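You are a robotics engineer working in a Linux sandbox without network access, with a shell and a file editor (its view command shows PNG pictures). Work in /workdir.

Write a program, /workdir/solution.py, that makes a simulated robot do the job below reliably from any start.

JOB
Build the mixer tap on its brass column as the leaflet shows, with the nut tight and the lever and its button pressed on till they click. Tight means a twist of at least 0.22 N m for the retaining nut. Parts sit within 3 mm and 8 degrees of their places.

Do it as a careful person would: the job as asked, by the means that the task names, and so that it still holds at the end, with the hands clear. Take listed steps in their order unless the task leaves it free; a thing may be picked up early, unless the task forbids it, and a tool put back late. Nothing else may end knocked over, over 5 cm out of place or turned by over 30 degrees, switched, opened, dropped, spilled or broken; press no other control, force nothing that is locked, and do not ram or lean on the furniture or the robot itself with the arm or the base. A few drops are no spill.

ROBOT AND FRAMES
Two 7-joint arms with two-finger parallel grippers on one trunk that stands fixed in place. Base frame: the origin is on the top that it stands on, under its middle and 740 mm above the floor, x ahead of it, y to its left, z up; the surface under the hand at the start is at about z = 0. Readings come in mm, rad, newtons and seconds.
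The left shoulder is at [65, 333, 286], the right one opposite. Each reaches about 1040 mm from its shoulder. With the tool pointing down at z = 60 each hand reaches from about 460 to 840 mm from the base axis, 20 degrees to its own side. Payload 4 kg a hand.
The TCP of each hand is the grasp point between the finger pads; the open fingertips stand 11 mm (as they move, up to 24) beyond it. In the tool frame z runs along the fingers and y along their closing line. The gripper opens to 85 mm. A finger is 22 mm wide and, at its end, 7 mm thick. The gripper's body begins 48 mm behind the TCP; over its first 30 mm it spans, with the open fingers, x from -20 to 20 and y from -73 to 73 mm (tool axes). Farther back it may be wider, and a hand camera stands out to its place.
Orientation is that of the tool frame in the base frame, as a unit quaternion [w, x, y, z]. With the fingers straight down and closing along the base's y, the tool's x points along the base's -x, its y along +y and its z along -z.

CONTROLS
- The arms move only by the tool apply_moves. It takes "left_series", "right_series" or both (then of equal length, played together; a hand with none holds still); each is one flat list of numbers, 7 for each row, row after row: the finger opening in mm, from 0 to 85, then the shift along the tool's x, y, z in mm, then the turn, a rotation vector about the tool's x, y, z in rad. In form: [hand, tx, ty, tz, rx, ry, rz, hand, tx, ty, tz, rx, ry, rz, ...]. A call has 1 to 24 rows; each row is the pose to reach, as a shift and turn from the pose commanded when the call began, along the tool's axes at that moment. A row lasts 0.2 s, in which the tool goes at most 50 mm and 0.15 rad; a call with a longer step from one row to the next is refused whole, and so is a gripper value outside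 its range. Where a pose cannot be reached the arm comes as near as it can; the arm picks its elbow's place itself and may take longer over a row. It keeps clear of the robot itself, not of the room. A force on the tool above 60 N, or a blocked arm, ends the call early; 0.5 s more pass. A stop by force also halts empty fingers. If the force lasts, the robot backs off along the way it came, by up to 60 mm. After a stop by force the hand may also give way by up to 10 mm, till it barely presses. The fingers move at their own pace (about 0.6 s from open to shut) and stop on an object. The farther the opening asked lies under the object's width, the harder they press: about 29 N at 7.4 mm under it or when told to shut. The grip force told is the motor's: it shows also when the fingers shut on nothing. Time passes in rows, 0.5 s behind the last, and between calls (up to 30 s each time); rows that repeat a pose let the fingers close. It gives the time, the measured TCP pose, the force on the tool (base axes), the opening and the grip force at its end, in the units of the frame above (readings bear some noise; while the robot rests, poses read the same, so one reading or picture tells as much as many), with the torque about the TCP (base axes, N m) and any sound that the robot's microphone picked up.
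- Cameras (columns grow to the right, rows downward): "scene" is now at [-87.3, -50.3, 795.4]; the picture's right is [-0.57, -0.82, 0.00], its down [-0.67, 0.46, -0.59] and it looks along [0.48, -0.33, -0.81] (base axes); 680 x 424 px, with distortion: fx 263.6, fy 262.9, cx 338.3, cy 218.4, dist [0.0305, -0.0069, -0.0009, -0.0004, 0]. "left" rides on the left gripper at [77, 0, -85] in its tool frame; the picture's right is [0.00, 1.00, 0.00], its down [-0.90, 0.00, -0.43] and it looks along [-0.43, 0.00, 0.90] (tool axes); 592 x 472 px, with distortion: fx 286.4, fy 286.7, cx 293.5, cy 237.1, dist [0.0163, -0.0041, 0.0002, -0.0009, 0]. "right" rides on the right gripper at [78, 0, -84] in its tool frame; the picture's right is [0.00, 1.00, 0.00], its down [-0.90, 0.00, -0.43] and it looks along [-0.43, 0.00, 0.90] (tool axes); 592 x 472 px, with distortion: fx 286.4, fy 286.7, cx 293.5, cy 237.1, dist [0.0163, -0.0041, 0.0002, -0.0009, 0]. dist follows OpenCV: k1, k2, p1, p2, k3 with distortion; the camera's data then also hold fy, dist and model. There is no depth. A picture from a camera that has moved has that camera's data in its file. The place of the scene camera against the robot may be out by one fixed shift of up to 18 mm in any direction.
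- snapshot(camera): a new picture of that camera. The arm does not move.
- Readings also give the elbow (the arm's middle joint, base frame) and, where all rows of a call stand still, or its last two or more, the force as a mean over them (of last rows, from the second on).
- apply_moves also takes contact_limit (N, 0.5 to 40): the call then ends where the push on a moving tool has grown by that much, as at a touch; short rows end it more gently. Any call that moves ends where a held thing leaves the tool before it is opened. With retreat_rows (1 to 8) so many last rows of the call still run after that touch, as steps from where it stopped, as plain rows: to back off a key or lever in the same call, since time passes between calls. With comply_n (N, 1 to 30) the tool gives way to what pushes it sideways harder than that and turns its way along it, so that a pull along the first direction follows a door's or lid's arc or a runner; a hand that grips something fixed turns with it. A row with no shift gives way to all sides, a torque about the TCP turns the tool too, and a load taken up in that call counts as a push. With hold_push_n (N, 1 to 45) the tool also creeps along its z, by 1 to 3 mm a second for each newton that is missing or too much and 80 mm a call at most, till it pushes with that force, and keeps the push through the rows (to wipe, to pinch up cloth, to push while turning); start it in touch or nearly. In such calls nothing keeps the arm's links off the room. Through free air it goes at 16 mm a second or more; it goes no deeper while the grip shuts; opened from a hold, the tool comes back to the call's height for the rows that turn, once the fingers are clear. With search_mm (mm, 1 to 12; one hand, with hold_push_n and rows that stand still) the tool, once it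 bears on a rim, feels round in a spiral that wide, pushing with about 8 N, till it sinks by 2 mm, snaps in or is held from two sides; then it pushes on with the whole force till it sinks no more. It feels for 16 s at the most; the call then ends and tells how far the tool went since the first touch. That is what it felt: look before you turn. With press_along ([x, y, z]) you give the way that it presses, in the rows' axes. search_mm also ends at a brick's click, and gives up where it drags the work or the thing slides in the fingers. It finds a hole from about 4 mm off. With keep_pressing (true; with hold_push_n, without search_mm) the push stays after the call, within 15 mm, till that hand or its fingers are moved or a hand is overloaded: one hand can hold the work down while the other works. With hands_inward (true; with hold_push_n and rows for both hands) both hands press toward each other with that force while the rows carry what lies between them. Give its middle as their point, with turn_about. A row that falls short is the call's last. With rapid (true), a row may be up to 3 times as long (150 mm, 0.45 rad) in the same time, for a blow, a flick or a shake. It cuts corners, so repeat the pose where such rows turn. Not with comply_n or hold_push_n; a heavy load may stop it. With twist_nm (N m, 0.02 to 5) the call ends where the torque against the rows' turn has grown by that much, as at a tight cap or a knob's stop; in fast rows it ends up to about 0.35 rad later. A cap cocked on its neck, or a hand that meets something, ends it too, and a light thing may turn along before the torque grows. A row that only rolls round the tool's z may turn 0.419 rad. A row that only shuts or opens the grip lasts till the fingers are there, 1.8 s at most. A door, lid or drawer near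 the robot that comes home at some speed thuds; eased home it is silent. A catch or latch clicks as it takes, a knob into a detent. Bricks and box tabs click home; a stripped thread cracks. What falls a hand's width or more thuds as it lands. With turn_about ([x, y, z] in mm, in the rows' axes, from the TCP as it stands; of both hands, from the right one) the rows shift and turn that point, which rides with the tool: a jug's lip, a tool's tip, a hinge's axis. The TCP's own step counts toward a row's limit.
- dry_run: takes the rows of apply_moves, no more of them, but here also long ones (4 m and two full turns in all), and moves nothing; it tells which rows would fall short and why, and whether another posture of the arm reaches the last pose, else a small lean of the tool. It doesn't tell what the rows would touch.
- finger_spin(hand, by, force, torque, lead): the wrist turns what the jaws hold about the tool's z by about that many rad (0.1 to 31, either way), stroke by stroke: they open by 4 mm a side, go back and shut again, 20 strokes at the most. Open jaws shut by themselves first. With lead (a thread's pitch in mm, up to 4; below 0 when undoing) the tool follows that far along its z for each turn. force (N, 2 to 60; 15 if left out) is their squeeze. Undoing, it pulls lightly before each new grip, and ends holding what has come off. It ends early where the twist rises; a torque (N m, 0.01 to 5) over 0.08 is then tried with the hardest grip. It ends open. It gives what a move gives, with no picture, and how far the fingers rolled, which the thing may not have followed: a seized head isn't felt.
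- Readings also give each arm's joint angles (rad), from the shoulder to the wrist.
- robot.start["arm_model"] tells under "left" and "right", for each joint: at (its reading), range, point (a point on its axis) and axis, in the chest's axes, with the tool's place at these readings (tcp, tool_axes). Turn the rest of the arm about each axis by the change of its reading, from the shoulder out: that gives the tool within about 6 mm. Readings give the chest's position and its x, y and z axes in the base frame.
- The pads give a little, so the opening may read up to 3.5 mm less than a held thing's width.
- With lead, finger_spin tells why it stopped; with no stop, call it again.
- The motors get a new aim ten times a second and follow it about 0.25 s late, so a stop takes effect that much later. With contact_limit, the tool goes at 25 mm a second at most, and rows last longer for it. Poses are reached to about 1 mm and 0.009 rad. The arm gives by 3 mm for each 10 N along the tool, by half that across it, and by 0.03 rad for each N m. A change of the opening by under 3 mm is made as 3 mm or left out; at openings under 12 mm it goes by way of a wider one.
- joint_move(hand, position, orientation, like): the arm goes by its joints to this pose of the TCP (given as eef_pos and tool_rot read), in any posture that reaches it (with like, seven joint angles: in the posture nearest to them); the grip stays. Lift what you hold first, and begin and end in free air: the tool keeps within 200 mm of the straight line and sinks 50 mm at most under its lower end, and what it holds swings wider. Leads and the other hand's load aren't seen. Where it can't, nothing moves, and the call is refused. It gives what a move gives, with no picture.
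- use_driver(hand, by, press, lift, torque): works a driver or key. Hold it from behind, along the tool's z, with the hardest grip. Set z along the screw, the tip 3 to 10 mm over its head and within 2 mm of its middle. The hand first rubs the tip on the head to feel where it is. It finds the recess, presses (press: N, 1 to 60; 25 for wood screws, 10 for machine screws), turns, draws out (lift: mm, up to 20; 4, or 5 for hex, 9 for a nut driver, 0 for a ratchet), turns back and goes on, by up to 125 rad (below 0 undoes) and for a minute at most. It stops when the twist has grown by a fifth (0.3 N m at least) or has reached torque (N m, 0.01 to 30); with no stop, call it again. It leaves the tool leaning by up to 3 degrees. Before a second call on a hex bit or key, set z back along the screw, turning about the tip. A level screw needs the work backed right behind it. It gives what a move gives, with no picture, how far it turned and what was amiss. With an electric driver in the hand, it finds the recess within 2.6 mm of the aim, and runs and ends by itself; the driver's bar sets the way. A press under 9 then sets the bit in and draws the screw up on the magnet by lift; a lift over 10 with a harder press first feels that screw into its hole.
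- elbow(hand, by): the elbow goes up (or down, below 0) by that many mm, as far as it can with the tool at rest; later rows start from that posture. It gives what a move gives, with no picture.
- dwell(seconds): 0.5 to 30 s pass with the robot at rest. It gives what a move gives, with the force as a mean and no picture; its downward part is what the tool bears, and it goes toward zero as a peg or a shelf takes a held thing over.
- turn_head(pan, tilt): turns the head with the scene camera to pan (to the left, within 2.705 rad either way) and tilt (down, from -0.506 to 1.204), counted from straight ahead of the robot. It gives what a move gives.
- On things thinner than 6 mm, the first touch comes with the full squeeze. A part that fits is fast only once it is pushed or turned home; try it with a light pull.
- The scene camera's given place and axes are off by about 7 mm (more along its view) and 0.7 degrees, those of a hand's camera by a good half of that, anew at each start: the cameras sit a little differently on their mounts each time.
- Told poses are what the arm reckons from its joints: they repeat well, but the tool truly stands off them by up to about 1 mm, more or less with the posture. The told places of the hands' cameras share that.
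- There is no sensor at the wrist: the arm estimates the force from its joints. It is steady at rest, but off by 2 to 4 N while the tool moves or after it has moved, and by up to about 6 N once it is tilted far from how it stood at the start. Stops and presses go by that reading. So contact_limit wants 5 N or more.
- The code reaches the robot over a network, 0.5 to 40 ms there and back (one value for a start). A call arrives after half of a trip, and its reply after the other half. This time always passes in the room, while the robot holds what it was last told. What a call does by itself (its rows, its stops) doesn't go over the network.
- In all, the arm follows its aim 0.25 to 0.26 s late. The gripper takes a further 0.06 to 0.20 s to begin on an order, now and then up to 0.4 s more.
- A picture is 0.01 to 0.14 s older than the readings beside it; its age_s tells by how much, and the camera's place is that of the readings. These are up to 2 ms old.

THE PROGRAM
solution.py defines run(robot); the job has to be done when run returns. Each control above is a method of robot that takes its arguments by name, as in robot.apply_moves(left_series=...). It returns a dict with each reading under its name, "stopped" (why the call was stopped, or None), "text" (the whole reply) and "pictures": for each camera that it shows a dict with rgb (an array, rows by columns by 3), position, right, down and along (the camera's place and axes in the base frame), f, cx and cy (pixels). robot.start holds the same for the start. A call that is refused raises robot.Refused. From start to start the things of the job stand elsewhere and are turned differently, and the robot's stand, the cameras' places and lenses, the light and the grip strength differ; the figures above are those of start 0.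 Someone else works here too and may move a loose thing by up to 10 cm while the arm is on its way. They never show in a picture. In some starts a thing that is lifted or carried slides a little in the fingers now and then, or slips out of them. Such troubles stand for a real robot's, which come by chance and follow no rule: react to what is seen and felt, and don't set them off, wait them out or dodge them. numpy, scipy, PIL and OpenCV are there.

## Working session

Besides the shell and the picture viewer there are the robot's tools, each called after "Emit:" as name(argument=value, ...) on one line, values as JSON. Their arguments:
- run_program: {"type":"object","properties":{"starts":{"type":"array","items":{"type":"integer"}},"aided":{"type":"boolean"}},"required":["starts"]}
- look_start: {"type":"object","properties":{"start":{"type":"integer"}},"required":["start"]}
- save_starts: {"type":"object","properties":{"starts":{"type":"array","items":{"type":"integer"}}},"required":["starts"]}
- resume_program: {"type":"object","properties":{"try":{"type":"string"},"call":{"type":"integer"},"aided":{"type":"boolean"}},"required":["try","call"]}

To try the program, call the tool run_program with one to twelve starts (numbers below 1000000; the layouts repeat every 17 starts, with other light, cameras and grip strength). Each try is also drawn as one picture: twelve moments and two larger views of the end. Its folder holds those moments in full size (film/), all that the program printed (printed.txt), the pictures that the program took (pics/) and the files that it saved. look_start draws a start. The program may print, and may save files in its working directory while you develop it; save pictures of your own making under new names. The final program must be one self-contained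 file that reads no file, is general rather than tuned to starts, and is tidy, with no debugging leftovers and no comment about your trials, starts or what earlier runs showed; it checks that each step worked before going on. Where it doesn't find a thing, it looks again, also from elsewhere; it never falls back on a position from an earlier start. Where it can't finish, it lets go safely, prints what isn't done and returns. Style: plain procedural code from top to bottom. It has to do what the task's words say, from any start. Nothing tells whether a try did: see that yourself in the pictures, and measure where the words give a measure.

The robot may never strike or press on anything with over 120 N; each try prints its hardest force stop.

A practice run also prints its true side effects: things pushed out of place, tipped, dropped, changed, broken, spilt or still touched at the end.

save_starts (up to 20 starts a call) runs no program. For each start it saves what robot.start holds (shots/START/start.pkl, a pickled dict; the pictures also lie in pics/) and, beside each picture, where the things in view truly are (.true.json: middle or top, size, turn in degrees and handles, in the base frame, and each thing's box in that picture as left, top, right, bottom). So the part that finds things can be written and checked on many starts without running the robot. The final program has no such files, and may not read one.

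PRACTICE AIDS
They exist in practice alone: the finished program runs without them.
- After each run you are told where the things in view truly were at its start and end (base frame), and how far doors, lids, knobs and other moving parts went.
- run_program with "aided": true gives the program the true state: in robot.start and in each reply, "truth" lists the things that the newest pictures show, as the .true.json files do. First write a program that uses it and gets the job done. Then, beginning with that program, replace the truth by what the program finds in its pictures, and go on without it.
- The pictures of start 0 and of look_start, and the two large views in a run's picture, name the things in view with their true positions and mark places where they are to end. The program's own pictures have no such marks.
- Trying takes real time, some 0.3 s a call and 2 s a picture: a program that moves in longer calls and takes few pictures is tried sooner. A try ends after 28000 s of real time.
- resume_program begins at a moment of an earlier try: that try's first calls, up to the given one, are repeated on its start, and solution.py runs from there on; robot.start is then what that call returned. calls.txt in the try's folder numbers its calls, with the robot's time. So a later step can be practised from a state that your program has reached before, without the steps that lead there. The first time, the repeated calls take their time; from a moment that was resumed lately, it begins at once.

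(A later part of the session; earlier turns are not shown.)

```bash
cd /workdir && cat src/e_fit.py src/f_plate.py src/g_parts.py src/h_room.py
```

```text
# ---------------------------------------------------------------- fitting outlines to pictures
# An outline is an array with a row for each edge point: the point, the edge's direction, and the change of colour
# (in the layers of shades) that is expected across the edge, from its right side to its left.


def edge_rows(points, directions, change):
    points = np.asarray(points, float)
    change = np.pad(unit(change), (0, 5 - len(change)))
    return np.hstack([points, np.broadcast_to(directions, points.shape), np.tile(change, (len(points), 1))])


def circle(radius, height, change, middle=(0, 0), count=48):
    """A level circle; change is the colour inside it less that outside it."""
    angles = np.arange(count) * 2 * np.pi / count
    cos, sin = np.cos(angles), np.sin(angles)
    points = np.column_stack([middle[0] + radius * cos, middle[1] + radius * sin, np.full(count, height)])
    return edge_rows(points, np.column_stack([-sin, cos, 0 * cos]), change)


def stroke(start, end, change, count=8):
    return edge_rows(np.linspace(start, end, count), unit(np.subtract(end, start)), change)


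def flanks(eye, start, end, radius, change, count=8):
    """The two outer edges of a round bar as the eye sees them; change is the bar's colour less that beside it."""
    start, end = np.array(start, float), np.array(end, float)
    along = unit(end - start)
    toward = eye - start - along * ((eye - start) @ along)
    near = min(radius / max(np.linalg.norm(toward), 1e-9), 1.0)
    toward = unit(toward + 1e-9)
    forth, aside = radius * near * toward, radius * np.sqrt(1 - near ** 2) * np.cross(along, toward)
    return np.vstack([stroke(start + forth + aside, end + forth + aside, change, count),
                      stroke(end + forth - aside, start + forth - aside, change, count)])


def drum(eye, radius, low, high, change):
    """The silhouette of a cylinder about the z axis."""
    top, bottom = circle(radius, high, change), circle(radius, low, change)
    near = top[:, :2] @ eye[:2] > radius ** 2
    rows = [top[near != (eye[2] > high)], bottom[near != (eye[2] < low)]]
    count = int(np.hypot(*eye[:2]) / np.linalg.norm(eye) * (high - low) / 2.5)
    if near.any() and count > 1:
        rows.append(flanks(eye, (0, 0, low), (0, 0, high), radius, change, count))
    return np.vstack(rows)


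def behind(points, eye, radius, low, high):
    """Which points an upright cylinder about the z axis hides from the eye."""
    along = eye - points
    rise = np.where(np.abs(along[:, 2]) < 1e-6, 1e-6, along[:, 2])
    enter, leave = np.sort([(low - points[:, 2]) / rise, (high - points[:, 2]) / rise], axis=0)
    enter, leave = np.maximum(enter, 0), np.minimum(leave, 1)
    nearest = -np.sum(points[:, :2] * along[:, :2], axis=1) / np.maximum(np.sum(along[:, :2] ** 2, axis=1), 1e-9)
    gap = np.linalg.norm(points[:, :2] + along[:, :2] * np.clip(nearest, enter, leave)[:, None], axis=1)
    return (leave > enter + 1e-6) & (gap < radius)


def shades(view):
    """The picture, scaled so that the bench reads 1 in every colour, with two more layers: how grey and how blue it is."""
    if "shades" not in view:
        red, blue = colours(view)[..., 1], colours(view)[..., 2]
        grey = np.clip(red / 0.17, 0, 1) * np.clip((blue + 0.2) / 0.15, 0, 1) * np.clip((0.42 - red) / 0.12, 0, 1)
        level, red, blue = view["bench"]
        bench = np.exp(level - (red + blue) / 3 + np.array([red, 0, blue]))
        layers = np.dstack([(view["rgb"] + 6.0) / bench, 0.5 * grey, 0.5 * likeness(view, BLUE)]).astype(np.float32)
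        view["shades"] = cv2.GaussianBlur(layers, (0, 0), 0.8)
    return view["shades"]


def left_of(pixels, ahead):
    """Unit vectors across an edge in the picture, toward its left side."""
    along = ahead - pixels
    along /= np.maximum(np.linalg.norm(along, axis=-1, keepdims=True), 1e-9)
    return np.stack([along[..., 1], -along[..., 0]], axis=-1)


def find_edges(view, pixels, normals, change, reach):
    """For each edge point, the offset along its normal of the best edge within reach, and that edge's strength."""
    offsets = np.arange(-reach - 1.5, reach + 1.6, 0.5)
    profile = sample(shades(view), pixels[:, None] + normals[:, None] * offsets[None, :, None])
    strength = np.maximum(np.sum((profile[:, 4:] - profile[:, :-4]) * change[:, None], axis=-1), 0)
    offsets = offsets[2:-2]
    is_top = (strength[:, 1:-1] >= strength[:, :-2]) & (strength[:, 1:-1] > strength[:, 2:])
    liking = np.sqrt(strength[:, 1:-1]) * is_top * np.exp(-0.5 * (offsets[1:-1] / reach) ** 2)
    rows, best = np.arange(len(pixels)), liking.argmax(axis=1) + 1
    before, top, after = strength[rows, best - 1], strength[rows, best], strength[rows, best + 1]
    fraction = np.clip(0.5 * (after - before) / np.maximum(2 * top - before - after, 1e-6), -0.5, 0.5)
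    return offsets[best] + 0.5 * fraction, top * (liking.max(axis=1) > 0)


def fit(views, outline, placed, guess, reaches, prior=None):
    """Fits numbers so that an outline lies on the edges in the pictures.

    placed(numbers, view) gives the outline's position and axes and the camera's mount; outline(eye) gives the edges
    seen from a place in the outline's own frame. Returns the numbers and the share of edge points that were met.
    """
    numbers = np.array(guess, float)

    def pixels_of(values, view, points):
        position, axes, mount = placed(values, view)
        return project(view, position + points @ axes.T, mount)

    def misses(values):
        parts = [weight * np.sum((pixels_of(values, view, points) - found) * normals, axis=1)
                 for view, points, found, normals, weight in edges]
        return np.concatenate(parts)

    for reach in reaches:
        edges = []
        for view in views:
            position, axes, mount = placed(numbers, view)
            rows = outline(axes.T @ (camera_pose(view, mount)[0] - position))
            rows = rows[in_sight(view, position + rows[:, :3] @ axes.T)]
            if len(rows):
                pixels = pixels_of(numbers, view, rows[:, :3])
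                normals = left_of(pixels, pixels_of(numbers, view, rows[:, :3] + 0.1 * rows[:, 3:6]))
                offsets, strength = find_edges(view, pixels, normals, rows[:, 6:], reach)
                weight = np.clip((strength - 0.04) / 0.12, 0, 1)
                edges.append((view, rows[:, :3], pixels + normals * offsets[:, None], normals, weight))
        if sum(len(edge[1]) for edge in edges) < 12:
            return numbers, 0.0
        for _ in range(4):
            miss = misses(numbers)
            trust = 1 / (1 + (miss / max(0.4, reach / 4)) ** 2)
            slope = np.column_stack([(misses(numbers + 1e-4 * step) - miss) / 1e-4 for step in np.eye(len(numbers))])
            stiffness = 1e-6 + (0 if prior is None else 1 / np.square(prior)) * np.ones(len(numbers))
            numbers -= np.linalg.solve(slope.T @ (trust[:, None] * slope) + np.diag(stiffness),
                                       slope.T @ (trust * miss) + stiffness * (numbers - guess))
    weight = np.concatenate([edge[4] for edge in edges])
    state['dbg_edges'], state['dbg_miss'] = edges, misses(numbers) #DBG
    return numbers, float(np.mean((np.abs(misses(numbers)) < 0.9 * weight) & (weight > 0.2)))


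# ---------------------------------------------------------------- the plate with the column

PLATE_TOP, DOT_SPAN = 20.0, 54.0


def shifted(image, x, y, pitch):
    """A map of the bench, read x and y mm farther on."""
    return np.roll(image, (-round(x / pitch), -round(y / pitch)), (0, 1))


def spot_plate(view):
    """Score (up to 3), middle and yaw of the best red dot, blue dot and dark triangle on wood."""
    points = ground((150, 620), (-1000, 700), 2.5, PLATE_TOP)
    flat = sample(colours(view), project(view, points)) * in_sight(view, points)[..., None]
    inner = cv2.GaussianBlur(flat, (0, 0), 1.5)
    around = np.median([shifted(inner, *(16 * heading(a)[:2]), 2.5) for a in np.arange(10) * np.pi / 5], axis=0)
    spots = inner - around
    on_wood = (around[..., 1] > 0.22) & (around[..., 2] < -0.08)
    wood = ((inner[..., 1] > 0.22) & (inner[..., 2] < -0.08)).astype(np.float32)
    marks = [spots[..., 1] / 0.45, np.minimum(spots[..., 2] / 0.5, -spots[..., 1] / 0.2), -spots[..., 0] / 0.3]
    marks = [cv2.GaussianBlur(cv2.dilate(np.clip(mark * on_wood, 0, 1), np.ones((3, 3), np.uint8)), (0, 0), 0.7)
             for mark in marks]
    best = (0.0, None, None)
    for yaw in np.radians(np.arange(-180, 180, 3)):
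        frame = turn(yaw * UP)[:2, :2]
        score = sum(shifted(mark, *(frame @ at), 2.5)
                    for mark, at in zip(marks, ([0, DOT_SPAN], [0, -DOT_SPAN], [-42, 0])))
        score *= sum(shifted(wood, *(frame @ [x, y]), 2.5) for x in (-28, 28) for y in (-62, -40, 40, 62)) / 8
        if score.max() > best[0]:
            best = (float(score.max()), points[np.unravel_index(score.argmax(), score.shape)], float(yaw))
    return best



def plate_outline(eye):
    """The dots, the triangle and the screws, in the plate's frame."""
    corners = [(-51.45, 0, 0), (-37.56, -7.2, 0), (-37.56, 7.2, 0)]
    rows = [circle(8.75, 0, (0, -1, -0.2), (0, DOT_SPAN), 24), circle(8.75, 0, (-1, -0.3, 0.8), (0, -DOT_SPAN), 24)]
    rows += [stroke(corners[i], corners[i - 2], (-1, -0.6, -0.2))[2:-2] for i in range(3)]
    rows += [circle(3.66, 0.7, (0, 0.4, 1), (x, y), 12) for x in (-48, 48) for y in (-68, 68)]
    rows = np.vstack(rows)
    return rows[~behind(rows[:, :3], eye, 25, 0, 82)]


def fit_plate(views, middle, yaw, mount):
    """The plate's middle and yaw, the camera's mount, and the share of the marks' edges that were met."""
    def placed(numbers, view):
        return np.array([numbers[0], numbers[1], PLATE_TOP]), turn(numbers[2] * UP), numbers[3:]

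    numbers, met = fit(views, plate_outline, placed, [middle[0], middle[1], yaw, *mount],
                       (12, 8, 5, 3, 2), [300, 300, 30, 15, 15, 15, 0.06, 0.06, 0.06])
    return np.array([numbers[0], numbers[1], 0.0]), numbers[2], numbers[3:], met


# ---------------------------------------------------------------- the parts
# A part's frame has its origin under the middle of its round body, z up its axis and x toward its tube, lug or handle.
# tint: the ranges of its redness and blueness; face: inner radius, outer radius and height of its top face;
# grip: its width between the fingers, and how high over its underside the fingertips stay.

GREY, BRASS, RED = ((0.1, 0.38), (-0.17, 0.3)), ((0.11, 0.48), (-3, -0.06)), ((0.62, 3), (-1, 0.6))
BLUE, TEAL = ((-3, 0.15), (0.38, 2)), ((-3, -0.13), (0.03, 0.6))
PARTS = {
    "foot ring": dict(tint=GREY, face=(22.7, 28, 11), radius=28.5, height=12, grip=(57, 1.5)),
    "glide ring": dict(tint=GREY, face=(22.5, 28, 7.5), radius=28, height=8, grip=(56, 1.5)),
    "spout": dict(tint=GREY, face=(22.7, 27.3, 42), radius=26.5, height=42, grip=(21, None)),
    "cartridge": dict(tint=BLUE, face=(0, 20, 22), radius=17.5, height=70, grip=(9, 49)),
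    "nut": dict(tint=BRASS, face=(0, 25, 26), radius=25.5, height=30, grip=(51, 8)),
    "limiter ring": dict(tint=RED, face=(12, 16.5, 8), radius=16.5, height=9, grip=(33, 1.5)),
    "dome": dict(tint=GREY, face=(18.4, 26, 42), radius=29, height=43, grip=(58, 12)),
    "lever": dict(tint=GREY, face=(0, 20, 28), radius=21, height=28, grip=(42, 6)),
    "button": dict(tint=TEAL, face=(0, 9, 13), radius=9, height=15, grip=(18, 5)),
}
KEYED = ("spout", "cartridge", "lever")
LIGHTER, DARKER, GREYER, BLUER = (1, 0.5, 1, 2), (-1, -0.5, -1, -2), (0, 0, 0, 1), (0, 0, 0, 0, 1)
TUBE = np.array([[40, 0, 25.0], [140, 0, 63.0]])
SPOUT_TIP = 0.23                # how far the spout tips forward when it stands on the bench
HANDLE = np.array([[30, 0, 23.5], [88, 0, 32.5]])


def outline_of(name, eye, keyed=True):
    """The edges of a part that can be seen from a place in its own frame."""
    if name == "foot ring":
        rows = [circle(22.7, 10.9, DARKER), circle(27.7, 11.3, LIGHTER)]
    elif name == "glide ring":
        rows = [circle(22.5, 7.2, DARKER), circle(28.3, 7.6, LIGHTER)]
    elif name == "spout":
        rows = [flanks(eye, *TUBE, 8, GREYER, 20)]
        if eye[2] > 42 + 0.5 * np.hypot(*eye[:2]):
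            rows += [circle(23.1, 42, DARKER), circle(26.9, 42, LIGHTER)]
        else:
            rows += [drum(eye, 26, 0, 42, LIGHTER), flanks(eye, (160, 0, 32), (160, 0, 55), 10, LIGHTER, 6)]
    elif name == "cartridge":
        stem = [(4.3, -4.3, 69.6), (4.3, 4.3, 69.6), (-4.3, 4.3, 69.6), (-4.3, -4.3, 69.6)]
        lug = [(18, -3, 30), (21.4, -3, 30), (21.4, 3, 30), (18, 3, 30)]
        body, neck = drum(eye, 17.5, 0, 35.5, BLUER), drum(eye, 11.6, 35.5, 46.5, np.negative(BLUER))
        rows = [body[~behind(body[:, :3], eye, 13, 35, 47) & ~behind(body[:, :3], eye, 7, 35, 70)],
                neck[behind(neck[:, :3], 2 * neck[:, :3].mean(axis=0) - eye, 17, 0, 35.5) & ~behind(neck[:, :3], eye, 7, 35, 70)]]
        if keyed:
            lug = np.vstack([stroke(lug[i], lug[i + 1], LIGHTER, 5)[1:-1] for i in range(3)])
            rows += [lug[~behind(lug[:, :3], eye, 17, 0, 35)]] + [stroke(stem[i - 1], stem[i], LIGHTER, 5)[1:-1] for i in range(4)]
    elif name == "nut":
        rows = [circle(12.4, 29.4, (-1, -0.7, 0)), circle(25.5, 29.5, (1, 0.3, -0.3))]
    elif name == "limiter ring":
        rows = [circle(11.9, 7.8, (-1, 0.3, 0)), circle(16.9, 8, (1, -0.3, -0.2))]
    elif name == "dome":
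        rows = [circle(18.4, 43, DARKER), circle(27.4, 38.9, LIGHTER)]
    elif name == "lever":
        rows = [circle(5.8, 28, DARKER, count=24), circle(20.5, 27.3, (1, 0, 1), count=36),
                stroke(HANDLE[0] - [0, 9.1, 0], HANDLE[1] - [0, 8.3, 0], (0.4, 0.2, 0.4, 2), 16),
                stroke(HANDLE[1] + [0, 8.3, 0], HANDLE[0] + [0, 9.1, 0], (0.4, 0.2, 0.4, 2), 16)]
    else:
        rows = [drum(eye, 9.1, 5.5, 13.5, (-1, 0.3, 0.7))]
    return np.vstack(rows)


def likeness(view, tint):
    """Per pixel, from 0 to 1: how well its colour matches a tint."""
    if tint not in view:
        light, red, blue = colours(view).transpose(2, 0, 1)
        inside = [np.minimum(value - low, high - value) / blur + 0.5
                  for value, (low, high), blur in zip((red, blue - 0.2 * light), tint, (0.08, 0.12))]
        view[tint] = np.clip(inside, 0, 1).prod(axis=0).astype(np.float32)
    return view[tint]


def spot(view, tint, face, x_range, y_range):
    """Scores (up to 1) and places of the round faces of this colour and size that the view shows."""
    inner, outer, height = face
    points = ground(x_range, y_range, 2.0, height)
    seen = in_sight(view, points)
    flat = sample(likeness(view, tint), project(view, points)) * seen
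    x, y = np.meshgrid(*[np.arange(-40, 41, 2.0)] * 2, indexing="ij")
    radius, sector = np.hypot(x, y), np.floor(np.arctan2(y, x) / np.pi * 2 + 0.5) % 4

    def mean(image, mask):
        return cv2.filter2D(image, -1, (mask / mask.sum()).astype(np.float32), borderType=cv2.BORDER_CONSTANT)

    band = (radius >= inner) & (radius <= outer)
    arcs = np.array([mean(flat, band & (sector == k)) for k in range(4)])
    beside = mean(flat, (radius > outer + 4) & (radius < outer + 11))
    if inner:
        beside = np.maximum(beside, mean(flat, radius < inner - 3))
    score = (arcs.mean(axis=0) + arcs.min(axis=0)) / 2 - beside
    score *= mean(seen.astype(np.float32), radius < outer + 6) > 0.9
    return [(float(score[index]), points[index] * [1, 1, 0]) for index in peaks(score, 8, 0.15)[:8]]


# ---------------------------------------------------------------- keeping clear of things
# A block is a rounded box: middle, axes, half sizes and radius. The hand and what it holds are a set of balls.

LOOSE_TOP = 100.0               # nothing that lies about on the bench is taller
LEAFLET_LEAN = 0.49


def bar(start, end, radius):
    along = np.subtract(end, start)
    axes = turn(bearing(along) * UP) @ turn([0, -np.arctan2(along[2], np.hypot(*along[:2])), 0])
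    return np.add(start, end) / 2, axes, np.array([np.linalg.norm(along) / 2, 0, 0]), radius


def leaflet_block(foot, yaw, half_width):
    axes = turn(yaw * UP) @ turn([0, LEAFLET_LEAN, 0])
    return foot + axes @ [40, 0, 150], axes, np.array([40, half_width, 150]), 0.0


def blocks(with_tap=True):
    """The robot's own posts, the walls, the plate and the leaflet, and the tap as far as it is built."""
    found = [bar(shoulder(hand) * [1, 1, 0], shoulder(hand), 52) for hand in HANDS] + [bar([0, 0, 0], [0, 0, 750], 48)]
    if "plate" in state:
        middle, front = state["plate"], state["front"]
        found += [(middle, front, np.array([59, 78, PLATE_TOP]), 0.0), state["leaflet"],
                  (middle + front @ [-850, 0, 0], front, np.array([500, 2000, 2000]), 0.0),
                  (middle + front @ [0, 1080, 0], front, np.array([2000, 500, 2000]), 0.0)]
        if "spout" in state["built"]:
            found += [bar(middle + front @ [40, 0, 65], middle + front @ [156, 0, 108], 11),
                      bar(middle + front @ [160, 0, 80], middle + front @ [160.1, 0, 104], 12)]
        if with_tap:
            found.append((middle, front, np.array([12, 12, state["top"] - 10]), 16.0))
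            if "lever" in state["built"]:
                found.append(bar(middle + front @ [20, 0, 160], middle + front @ [90, 0, 168], 10))
    return found


def gaps(points, with_tap=True):
    """How far each point is from the nearest block."""
    least = np.full(points.shape[:-1], 999.0)
    for middle, axes, half, radius in blocks(with_tap):
        beyond = np.abs((points - middle) @ axes) - half
        gap = np.linalg.norm(np.maximum(beyond, 0), axis=-1) + np.minimum(beyond.max(axis=-1), 0)
        least = np.minimum(least, gap - radius)
    return least


def hand_balls(opening):
    """Middles (tool frame) and radii."""
    gap, tip = opening / 2, fingertip(opening)
    finger = [(x, gap + y, tip - z, radius) for x in (-7, 7) for y, z, radius in ((3.5, 4, 4), (4, 16, 5), (6, 30, 6))]
    finger += [(0, gap + 12, tip - 50, 14), (0, gap / 2 + 32, -55, 20), (72, 25, -105, 22)]
    body = [(0, 0, -110, 42), (0, 0, -170, 48), (0, 0, -240, 50), (0, 0, -310, 55)]
    return np.array([(x, side * y, z, radius) for x, y, z, radius in finger for side in (-1, 1)] + body)


def part_balls(name, frame):
    """Middles and radii for a part in this pose."""
    radius, height = PARTS[name]["radius"], PARTS[name]["height"]
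    small = min(radius, height / 2)
    balls = [(*((radius - small) * heading(angle)[:2]), z, small)
             for angle in np.arange(8) * np.pi / 4 for z in (small, height - small)]
    if name == "spout":
        balls += [(x, 0, 10 + 0.38 * x, 11) for x in range(40, 161, 12)] + [(160, 0, 42, 12)]
    if name == "lever":
        balls += [(x, 0, 16 + 0.15 * x, 8) for x in range(26, 91, 8)]
    balls = np.array(balls)
    return np.column_stack([balls_at(balls, [frame])[0], balls[:, 3]])


def balls_at(balls, poses):
    """Where the balls' middles are at each of these poses."""
    return np.array([position + balls[:, :3] @ axes.T for position, axes in poses])


def clearance(balls, poses, with_tap=True):
    return float((gaps(balls_at(balls, poses), with_tap) - balls[:, 3]).min())


def travel(hand, position, axes, opening=None):
    """Goes to a pose over all that is in the way; by the joints where the tool's own way is not open."""
    end = (np.asarray(position, float), axes)
    other = HANDS[hand == "left"]
    if not state["parked"][other]:
        park(other)
    state["parked"][hand] = False
    balls = hand_balls(max(state["opening"][hand], opening or 0))
    if state["held"] and state["held"]["hand"] == hand:
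        balls = np.vstack([balls, part_balls(state["held"]["name"], state["held"]["pose"])])
    start, poses = pose(hand), None
    for height in range(110, 400, 15):
        over = [(place + UP * max(height - place[2], 0), tool) for place, tool in (start, end)]
        across = over[:1] + swing(hand, *over)
        if (balls_at(balls, across)[..., 2] - balls[:, 3]).min() > LOOSE_TOP:
            if clearance(balls, across) > min(12, clearance(balls, [over[0]]) - 1, clearance(balls, [over[1]]) - 1, 400 - height):
                poses = line(start, over[0]) + across[1:] + line(over[1], end)
                break
    if poses is None or not in_reach(hand, poses):
        over = [(place + UP * max(350 - place[2], 0), tool) for place, tool in (start, end)]
        dbg('joint move', hand, np.round(end[0])) #DBG
        if not in_reach(hand, line(start, over[0])):
            over[0] = (start[0] + UP * max(230 - start[0][2], 0), start[1])
        go(hand, line(start, over[0]))
        reposture(hand, *(over[1] if posture(hand, *over[1]) is not None else (end[0] + UP * max(250 - end[0][2], 0), axes)))
        poses = line(pose(hand), end)
        if not in_reach(hand, poses):
            raise Trouble("the %s arm cannot come down at %s" % (hand, np.round(end[0])))
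    go(hand, poses, opening)


def go(hand, poses, opening=None):
    stop = follow(hand, poses, opening)
    if stop:
        raise Trouble("the %s arm was stopped on its way: %s" % (hand, stop))


def park(hand):
    """Lifts the hand clear of everything, in front of its shoulder, with the elbow up."""
    state["parked"] = dict.fromkeys(HANDS, True)
    tool = (shoulder(hand) * [1, 1, 0] + [330, 0, 330], down(0))
    travel(hand, *tool, None if state["held"] else 85)
    if abs(joints(hand)[2]) > 0.8:
        dbg('untwist', hand, np.round(joints(hand), 1)) #DBG
        reposture(hand, *tool)
    state["parked"][hand] = True


def strain(hand, position, axes):
    """A cost for awkward poses: an arm that is long, folded or upright, a wrist rolled far, a reach across or back."""
    reach = position - WRIST * axes[:, 2] - shoulder(hand)
    span, roll = np.linalg.norm(reach), abs(wrap(bearing(axes[:, 0]) - bearing(reach)))
    if not 256 < span < 712:
        return np.inf
    upper_arm = np.arccos(reach[2] / span) - np.arccos((UPPER_ARM ** 2 + span ** 2 - FOREARM ** 2) / (2 * UPPER_ARM * span))
    across = position[1] * (1 if hand == "right" else -1)
    return (max(span - 560, 0) / 80 + max(285 - span, 0) / 30 + 15 * max(0.1 - upper_arm, 0) + 0.15 * roll
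            + 4 * max(roll - 2.3, 0) + max(across, 0) / 150 + 5 * max(abs(bearing(reach)) - 1.45, 0))
```

```bash
cd /workdir && cat src/i_find.py src/j_grasp.py
```

```text
# ---------------------------------------------------------------- looking round

def in_the_open(eye, points):
    """Which points the eye sees past the robot's posts, the plate, the tap and the leaflet."""
    parts = np.linspace(0.03, 1, 24).reshape((-1,) + (1,) * points.ndim)
    return gaps(points + parts * (eye - points)).min(axis=0) > 0


def good_for_looking(hand, tool):
    balls = hand_balls(85)
    return (strain(hand, *tool) < 6 and (balls_at(balls, [tool])[..., 2] - balls[:, 3]).min() > LOOSE_TOP
            and clearance(balls, [tool]) > 20 and posture(hand, *tool) is not None)


def vantages(points, distance):
    """Hands and poses from which a camera looks down on these points from about this far, the best first."""
    options = []
    for hand, yaw, lean, row, far in product(state["column"], np.arange(16) * np.pi / 8, (-0.5, -0.3, -0.12, 0, 0.2, 0.45),
                                             (-0.46, -0.33, -0.1), (1, 1.3)):
        axes = down(yaw, lean)
        ray = axes @ turn([0, -CAMERA_TILT - np.arctan(row), 0]) @ UP
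        eye = points.mean(axis=0) * [1, 1, 0] - ray * distance * far
        tool = (eye - axes @ CAMERA_PLACE, axes)
        cost = (6 * np.arccos(-ray[2]) + 0.5 * abs(lean) + 4 * (far - 1) + abs(row + 0.33) + strain(hand, *tool)
                + 0.1 * np.linalg.norm(rotvec(pose(hand)[1].T @ axes)) + 0.3 * state["parked"][hand])
        if cost < 14:
            options.append((cost + 25 * (1 - in_the_open(eye, points).mean()), hand, tool))
    return ((hand, tool) for _, hand, tool in sorted(options, key=lambda option: option[0]) if good_for_looking(hand, tool))


def look_from(hand, tool):
    """A picture from this pose, or None if the arm cannot get there."""
    try:
        if abs(joints(hand)[2]) > 1.3:
            park(hand)
        travel(hand, *tool, 85)
    except Trouble as trouble:
        print("Looking from elsewhere, since %s." % trouble)
        return None
    return look(hand)


def look_at(points, distance):
    """A picture of these points from a hand's camera, or None if no arm can give one."""
    for hand, tool in islice(vantages(points, distance), 5):
        view = look_from(hand, tool)
        if view:
            return view
    return None


def bench_area():
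    return (-80, state["plate"][0] + 240), (state["plate"][1] - 580, state["plate"][1] + 600)


def survey(height):
    """Takes new pictures with the hands at this height, till all of the bench has been seen from well above."""
    points = ground(*bench_area(), 30, 10).reshape(-1, 3)
    points = points[gaps(points) > 15]
    options = []
    for hand, azimuth, radius, roll, lean in product(state["column"], np.linspace(-1.4, 1.4, 9), (220, 320, 420),
                                                     (-2.1, -1, 0, 1, 2.1), (-0.3, 0, 0.3)):
        tool = (shoulder(hand) * [1, 1, 0] + radius * heading(azimuth) + height * UP, down(azimuth + roll, lean))
        if strain(hand, *tool) < 1.5 and good_for_looking(hand, tool):
            eye = tool[0] + tool[1] @ CAMERA_PLACE
            up, aside, along = ((points - eye) @ tool[1] @ turn([0, -CAMERA_TILT, 0])).T
            framed = (np.abs(aside) < along - 50) & (up < 0.8 * along - 50) & (up > 50 - 0.15 * along)
            steep = np.clip(2.2 - 1.6 * np.linalg.norm((points - eye)[:, :2], axis=1) / eye[2], 0, 1)
            options.append((hand, azimuth, tool, framed * steep * in_the_open(eye, points)))
    seen, chosen = np.zeros(len(points)), []
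    while options:
        best = max(options, key=lambda option: np.maximum(option[3] - seen, 0).sum())
        if np.maximum(best[3] - seen, 0).sum() < 8:
            break
        seen = np.maximum(seen, best[3])
        chosen.append(best)
    views = [look_from(hand, tool) for hand, _, tool, _ in sorted(chosen, key=lambda option: option[:2])]
    state["views"], state["doubts"] = [view for view in views if view], []


def bare(view):
    """Per pixel, 0 or 1: whether it shows the bench itself."""
    if "bare" not in view:
        red, blue = colours(view)[..., 1], colours(view)[..., 2]
        mask = (red > -0.2) & (red < 0.09) & (blue > -0.35) & (blue < 0.12)
        view["bare"] = cv2.erode(cv2.medianBlur(mask.astype(np.uint8), 3), np.ones((3, 3), np.uint8)).astype(np.float32)
    return view["bare"]


def seen_empty(views, points):
    """Which points some view sees the bench through."""
    return np.any([in_sight(view, points) & (sample(bare(view), project(view, points)) > 0.5) for view in views], axis=0)


def find_leaflet(views):
    """The block of the leaflet that stands behind the plate."""
    best = (-np.inf, None)
    local = ground((30, 280), (-420, 420), 4, 0)
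    for yaw in bearing(-state["front"][:, 0]) + np.arange(-0.2, 0.21, 0.025):
        points = state["plate"] + local @ turn(yaw * UP).T
        filled = 1 - seen_empty(views, points).astype(np.float32)
        wide, short = cv2.blur(filled, (105, 5)), cv2.blur(filled, (9, 5))
        score = shifted(wide, 12, 0, 4) - shifted(wide, -12, 0, 4)
        score -= (shifted(short, 12, 235, 4) + shifted(short, 12, -235, 4)) / 4
        score[:7], score[-6:], score[:, :65], score[:, -65:] = -1, -1, -1, -1
        if score.max() > best[0]:
            best = (score.max(), leaflet_block(points[np.unravel_index(score.argmax(), score.shape)], yaw, 215))
    return best[1]


def clutter(views, middle, own=None):
    """A function that tells how far balls near this place are from whatever lies there; own balls do not count."""
    levels = np.arange(3, LOOSE_TOP, 7)
    points = ground((middle[0] - 150, middle[0] + 150), (middle[1] - 150, middle[1] + 150), 3, 0)
    others = np.ones(points.shape[:2], bool)
    for ball in [] if own is None else own:
        others &= np.linalg.norm(points[..., :2] - ball[:2], axis=-1) > ball[3] + 4
    filled = np.array([others & ~seen_empty(views, points + level * UP) for level in levels])
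    filled = np.logical_or.accumulate(filled[::-1])[::-1]
    room = 3 * np.minimum([cv2.distanceTransform(1 - layer.astype(np.uint8), cv2.DIST_L2, 5) for layer in filled], 99)
    state['dbg_filled'] = filled #DBG

    def gap(middles, radii):
        cell = np.clip(np.round((middles[..., :2] - points[0, 0, :2]) / 3).astype(int), 0, 99)
        level = np.round((middles[..., 2] - 0.7 * radii - 6) / 7).astype(int)
        found = room[np.clip(level, 0, len(levels) - 1), cell[..., 0], cell[..., 1]] - radii
        return np.where(level < len(levels), np.minimum(found, 99), 99)

    return gap


# ---------------------------------------------------------------- finding a part

def faces(name):
    """The round faces by which a part shows on the bench, each with the ways in which it may then lie."""
    if name != "spout":
        return [(PARTS[name]["face"], [(np.zeros(3), np.eye(3))])]
    tipped = turn([0, SPOUT_TIP, 0])
    sides = [turn([0, 0, -0.34 * side]) @ turn([side * 1.36, 0, 0]) for side in (1, -1)]
    return [((22.7, 27.3, 48), [(UP * z - tipped @ (42 * UP), tipped) for z in (47, 52)]),
            ((0, 21, 36), [(UP * 29 - axes @ (21 * UP), axes) for axes in sides])]


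def pointing(name, view, position, axes):
    """How well the view shows the part's tube, handle or lug where this pose has it."""
    if name == "cartridge":
        points = np.array([[radius * heading(angle) + 29 * UP for radius in (19, 20, 21)] for angle in (-0.06, 0.06, -0.36, 0.36)])
        eye = axes.T @ (camera_pose(view)[0] - position)
        if any(behind(points[:2, 2], eye, *body).any() for body in ((17.5, 0, 36), (13, 0, 47), (7, 0, 70))):
            return 0.0
        grey = sample(likeness(view, GREY), project(view, position + points @ axes.T))
        return float(grey[:2].mean(axis=0).max() - grey[2:].mean(axis=1).max())
    inside = np.linspace(*(TUBE if name == "spout" else HANDLE), 12)
    across = axes.T @ unit(np.cross(UP, axes @ (inside[-1] - inside[0])))
    values = []
    for points in (inside, np.vstack([inside + 18 * across, inside - 18 * across])):
        points = position + points @ axes.T
        values.append(sample(likeness(view, GREY), project(view, points))[in_sight(view, points)])
    if len(values[0]) < 6 or not len(values[1]):
        return 0.0
    return float((values[0].mean() + np.percentile(values[0], 15)) / 2 - values[1].mean())


def measure(name, views, position, axes, freedom, reaches=(6, 4, 2), frame=np.eye(3)):
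    """Fits a part's pose; freedom is how far it may shift and turn along the frame's axes. Adds the share met."""
    def placed(numbers, view):
        return position + frame @ numbers[:3], turn(frame @ numbers[3:]) @ axes, None

    numbers, met = fit(views, lambda eye: outline_of(name, eye), placed, np.zeros(6), reaches, freedom)
    return (*placed(numbers, None)[:2], met)


def lying_freedom(name):
    if name == "spout":
        return [30, 30, 2, 0.02, 0.02, 0.3]
    return [30, 30, 0.1, 1e-4, 1e-4, 0.3 if name in KEYED else 1e-4]


def sightings(name, view, x_range, y_range):
    """Score, position and axes for each place in this view that looks like the part."""
    found = []
    for face, lies in faces(name):
        for score, place in spot(view, PARTS[name]["tint"], face, x_range, y_range):
            if gaps(place + (PLATE_TOP + 12) * UP) < 8 or not in_the_open(camera_pose(view)[0], place + 45 * UP):
                continue
            poses = [(place + shift, axes) for shift, axes in lies]
            if name == "cartridge":
                place = fit([view], lambda eye: outline_of(name, eye, False), lambda numbers, _: (numbers, np.eye(3), None),
                            place, (12, 8, 5, 3), [30, 30, 0.01])[0]
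            if name in KEYED:
                poses = [(place + turn(yaw * UP) @ shift, turn(yaw * UP) @ axes)
                         for shift, axes in lies for yaw in np.arange(120) * np.pi / 60]
                marks = [pointing(name, view, *each) for each in poses]
                state['dbg_marks']=marks #DBG
                score, poses = np.sqrt(score * max(max(marks), 0.1)), [poses[int(np.argmax(marks))]]
            position, axes, met = measure(name, [view], *poses[0], lying_freedom(name), (5, 3, 2))
            found.append((score * met, position, axes))
    return sorted(found, key=lambda each: -each[0])


def leads(name):
    """Where the pictures so far show the part, the likeliest first, but for places that have been ruled out."""
    found = []
    for view in state["views"]:
        if name not in view:
            view[name] = sightings(name, view, *bench_area())
        found += [each for each in view[name] if each[0] > 0.1 and not ruled_out(name, each[1])]
    return sorted(found, key=lambda each: -each[0])


def doubt(name, position, weight=1.0):
    """Notes that the part does not seem to lie here; doubts that add up to 1 rule the place out."""
    state["doubts"].append((name, position, weight))


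def ruled_out(name, position):
    return sum(weight for other, place, weight in state["doubts"]
               if other == name and np.hypot(*(position - place)[:2]) < 22) >= 1


def landmarks(name, frame):
    """Points of a part in this pose that a camera has to see to measure it."""
    _, outer, height = PARTS[name]["face"]
    points = [(outer + 5) * heading(angle) + height * UP for angle in np.arange(12) * np.pi / 6] + [height * UP]
    if name in ("spout", "lever"):
        points += list(np.linspace(*(TUBE if name == "spout" else HANDLE), 8))
    return frame[0] + np.array(points) @ frame[1].T


def inspect(name, position, axes):
    """Looks straight down at a place. Gives the pose of the part that lies there and the view, or None."""
    for _ in range(3):
        view = look_at(landmarks(name, (position, axes)), 310 if name == "spout" else 210)
        if view is None:
            return None
        tag('inspect', name) #DBG
        state["views"].append(view)
        found = sightings(name, view, *[(middle - 160, middle + 160) for middle in position[:2]])
        found = [each for each in found if each[0] > (0.15 if name == "spout" else 0.25) and not ruled_out(name, each[1])]
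        dbg(' inspect', name, np.round(position), [f'{s:.2f} {np.round(p[:2])}' for s, p, _ in found]) #DBG
        if not found:
            return None
        _, place, axes = max(found, key=lambda each: each[0] - np.linalg.norm(each[1] - position) / 400)
        if np.hypot(*(place - position)[:2]) < 20:
            return (place, axes), view
        position = place
    return None


def locate(name):
    """The pose of a loose part and a view of it; the bench is looked over anew if need be."""
    last = state.pop("last seen", None)
    found = last and inspect(name, *last)
    if found:
        return found
    for height in (300, None):
        for _ in range(5):
            known = leads(name)
            if not known:
                break
            found = inspect(name, *known[0][1:])
            if found:
                return found
            doubt(name, known[0][1])
        if height:
            survey(height)
    raise Trouble("the %s was not found" % name)


def footness(views, position):
    """Above zero for the tall, shiny foot ring and below it for a flat, matt glide ring."""
    rims = np.vstack([circle(22.6, 9.3, DARKER), circle(28, 9.3, LIGHTER)])
    middle, _ = fit(views, lambda eye: rims, lambda numbers, view: (numbers, np.eye(3), None), position, (6, 3, 2))
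    toward = bearing(camera_pose(views[-1])[0] - middle)
    wall = [middle - 22.6 * heading(toward + angle) + 5.3 * UP for angle in np.linspace(-0.7, 0.7, 15)]
    redness = np.median(sample(colours(views[-1]), project(views[-1], wall))[:, 1])
    shine = sample(colours(views[0]), project(views[0], middle + circle(25.3, 9.3, LIGHTER)[:, :3]))[:, 0].std()
    dbg(' footness', round(middle[2] + 9.3, 2), round(redness, 3), round(shine, 3)) #DBG
    return float(np.clip([(middle[2] - 0.35) / 1.0, (0.015 - redness) / 0.05, (shine - 0.1) / 0.05], -1.5, 1.5).sum())


# ---------------------------------------------------------------- choosing a grip

HOVER = 75.0                    # how far from its grip the hand stops to look again


def grips(name):
    """Tool poses in the part's frame that hold it well, each with a cost."""
    width, low = PARTS[name]["grip"]
    found = []
    if name == "spout":
        along = unit(TUBE[1] - TUBE[0])
        for far, roll, lean, yaw in product((20, 35, 50, 65), np.arange(-0.8, 0.81, 0.2), (-0.2, 0, 0.2, 0.4, 0.6), (np.pi, 0)):
            axes = turn(along * roll) @ turn([0, -lean, 0]) @ down(yaw)
            position = TUBE[0] + along * far - axes[:, 2] * (fingertip(width) - 13)
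            found.append((abs(far - 25) / 25 + 4 * (yaw == 0), (position, axes)))
        return found
    yaws = {"cartridge": np.arange(4) * np.pi / 2,
            "lever": np.add.outer([0, np.pi], np.arange(-0.5, 0.6, 0.25)).ravel()}.get(name, np.arange(24) * np.pi / 12)
    for yaw, lean in product(yaws, np.arange(-0.8, 0.81, 0.1)):
        axes, aside = down(yaw, lean), np.clip(15 * lean, -6, 6)
        tips = UP * (low + (11 - abs(aside)) * abs(np.sin(lean))) - axes[:, 0] * aside
        found.append((abs(np.sin(yaw)) * (name == "lever"), (tips - axes[:, 2] * fingertip(width), axes)))
    return found


def approach_opening(name):
    return PARTS[name]["grip"][0] + 16.0


def way_cost(hand, way, balls, with_tap):
    """What it costs for the tool to come along these poses, from the last to the first: in strain, tilt and nearness."""
    cost = strain(hand, *way[0]) + 0.5 * min(strain(hand, *way[-1]), 20) + 4 * np.arccos(np.clip(-way[0][1][2, 2], -1, 1))
    if not np.isfinite(cost) or (balls_at(balls, way[:1])[0, :, 2] - balls[:, 3]).min() < 0:
        return np.inf
    room = clearance(balls, way, with_tap)
    return cost + max(14 - room, 0) / 3 if room > 1 else np.inf


def can_follow(hand, way):
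    angles = [posture(hand, *tool) for tool in (way[0], way[-1])]
    return all(each is not None and abs(each[6]) < 2.9 for each in angles)


def choose_grip(name, lying, goals, rise):
    """The cheapest hand, grip and goal, or None. The part is to come down to one of its goals from rise over it."""
    gap = clutter(state["views"], lying[0], part_balls(name, lying))
    balls = hand_balls(approach_opening(name))
    options = []
    for hand, (cost, grip) in product(goals, grips(name)):
        way = [backed(compose(lying, grip), distance) for distance in (0, 20, 45, HOVER)]
        way += [raised(way[-1], height) for height in (30, 70)]
        cost += way_cost(hand, way, balls, True)
        if np.isfinite(cost):
            room = gap(balls_at(balls, way), balls[:, 3]).min(axis=0)
            cost += np.clip(8 - room, 0, 20).sum() / 25 + np.clip(8 - room.min(), 0, 12) / 3
            cost += max(8 - clearance(part_balls(name, inverse(grip)), way[1:]), 0)
            cost += 5 * (1 - in_the_open(way[3][0] + way[3][1] @ CAMERA_PLACE, landmarks(name, lying)).mean())
            cost += sum(6 for other, tool in state["bad grips"] if other == hand and alike(tool, way[0]))
            options.append((cost, hand, grip, way))
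    best = (np.inf, None)
    for cost, hand, grip, way in sorted(options, key=lambda option: option[0]):
        if cost > best[0]:
            break
        ways = [([raised(compose(goal, grip), part * rise) for part in (0, 0.3, 1)], goal) for goal in goals[hand]]
        ends = [(cost + way_cost(hand, end, balls, False), end, goal) for end, goal in ways]
        for total, end, goal in sorted(ends, key=lambda each: each[0])[:3]:
            if total < best[0] and can_follow(hand, way) and can_follow(hand, end):
                best = (total, (hand, grip, goal))
    state['dbg_cost'] = best[0] #DBG
    return best[1]


def alike(one, other):
    return np.linalg.norm(one[0] - other[0]) < 12 and np.linalg.norm(rotvec(one[1].T @ other[1])) < 0.45


def seats(name, height):
    """For each hand, the poses that the part may have on the column."""
    yaws = [0] if name in KEYED else np.arange(16) * np.pi / 8
    return {hand: [(column + height * UP, turn(yaw * UP) @ state["front"]) for yaw in yaws]
            for hand, column in state["column"].items()}


def free_places(name):
    """For each hand, poses in which the part can stand on a bare piece of the bench, handy for the next grip."""
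    points = ground((150, 480), (state["plate"][1] - 480, state["plate"][1] + 480), 10, 4)
    bare_bench = seen_empty(state["views"], points) & (gaps(points + 70 * UP) > 30) & (gaps(points) > 5)
    room = 10 * cv2.distanceTransform(np.pad(bare_bench, 1).astype(np.uint8), cv2.DIST_L2, 5)[1:-1, 1:-1]
    tipped = turn([0, SPOUT_TIP, 0]) if name == "spout" else np.eye(3)
    shift = UP * 5.5 * (name == "spout")
    places = {}
    for hand in state["column"]:
        options = []
        for place, yaw in product(points[::3, ::3][room[::3, ::3] > 35], np.arange(12) * np.pi / 6):
            goal = (place * [1, 1, 0] + shift, turn(yaw * UP) @ tipped)
            balls = part_balls(name, goal)
            cells = np.clip(np.round((balls[:, :2] - points[0, 0, :2]) / 10).astype(int), 0, np.array(room.shape) - 1)
            spare = (room[cells[:, 0], cells[:, 1]] - balls[:, 3]).min()
            toward = shoulder(hand) - place
            awry = abs(wrap(yaw - bearing(toward))) * (name in KEYED)
            if spare > 12 and awry < 2.1:
                options.append((abs(np.hypot(*toward[:2]) - 340) / 40 + max(50 - spare, 0) / 10, yaw, goal))
        options.sort(key=lambda option: option[0])
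        yaws = [option[1] for option in options]
        places[hand] = [options[yaws.index(yaw)][2] for yaw in set(yaws)]
    return places
```

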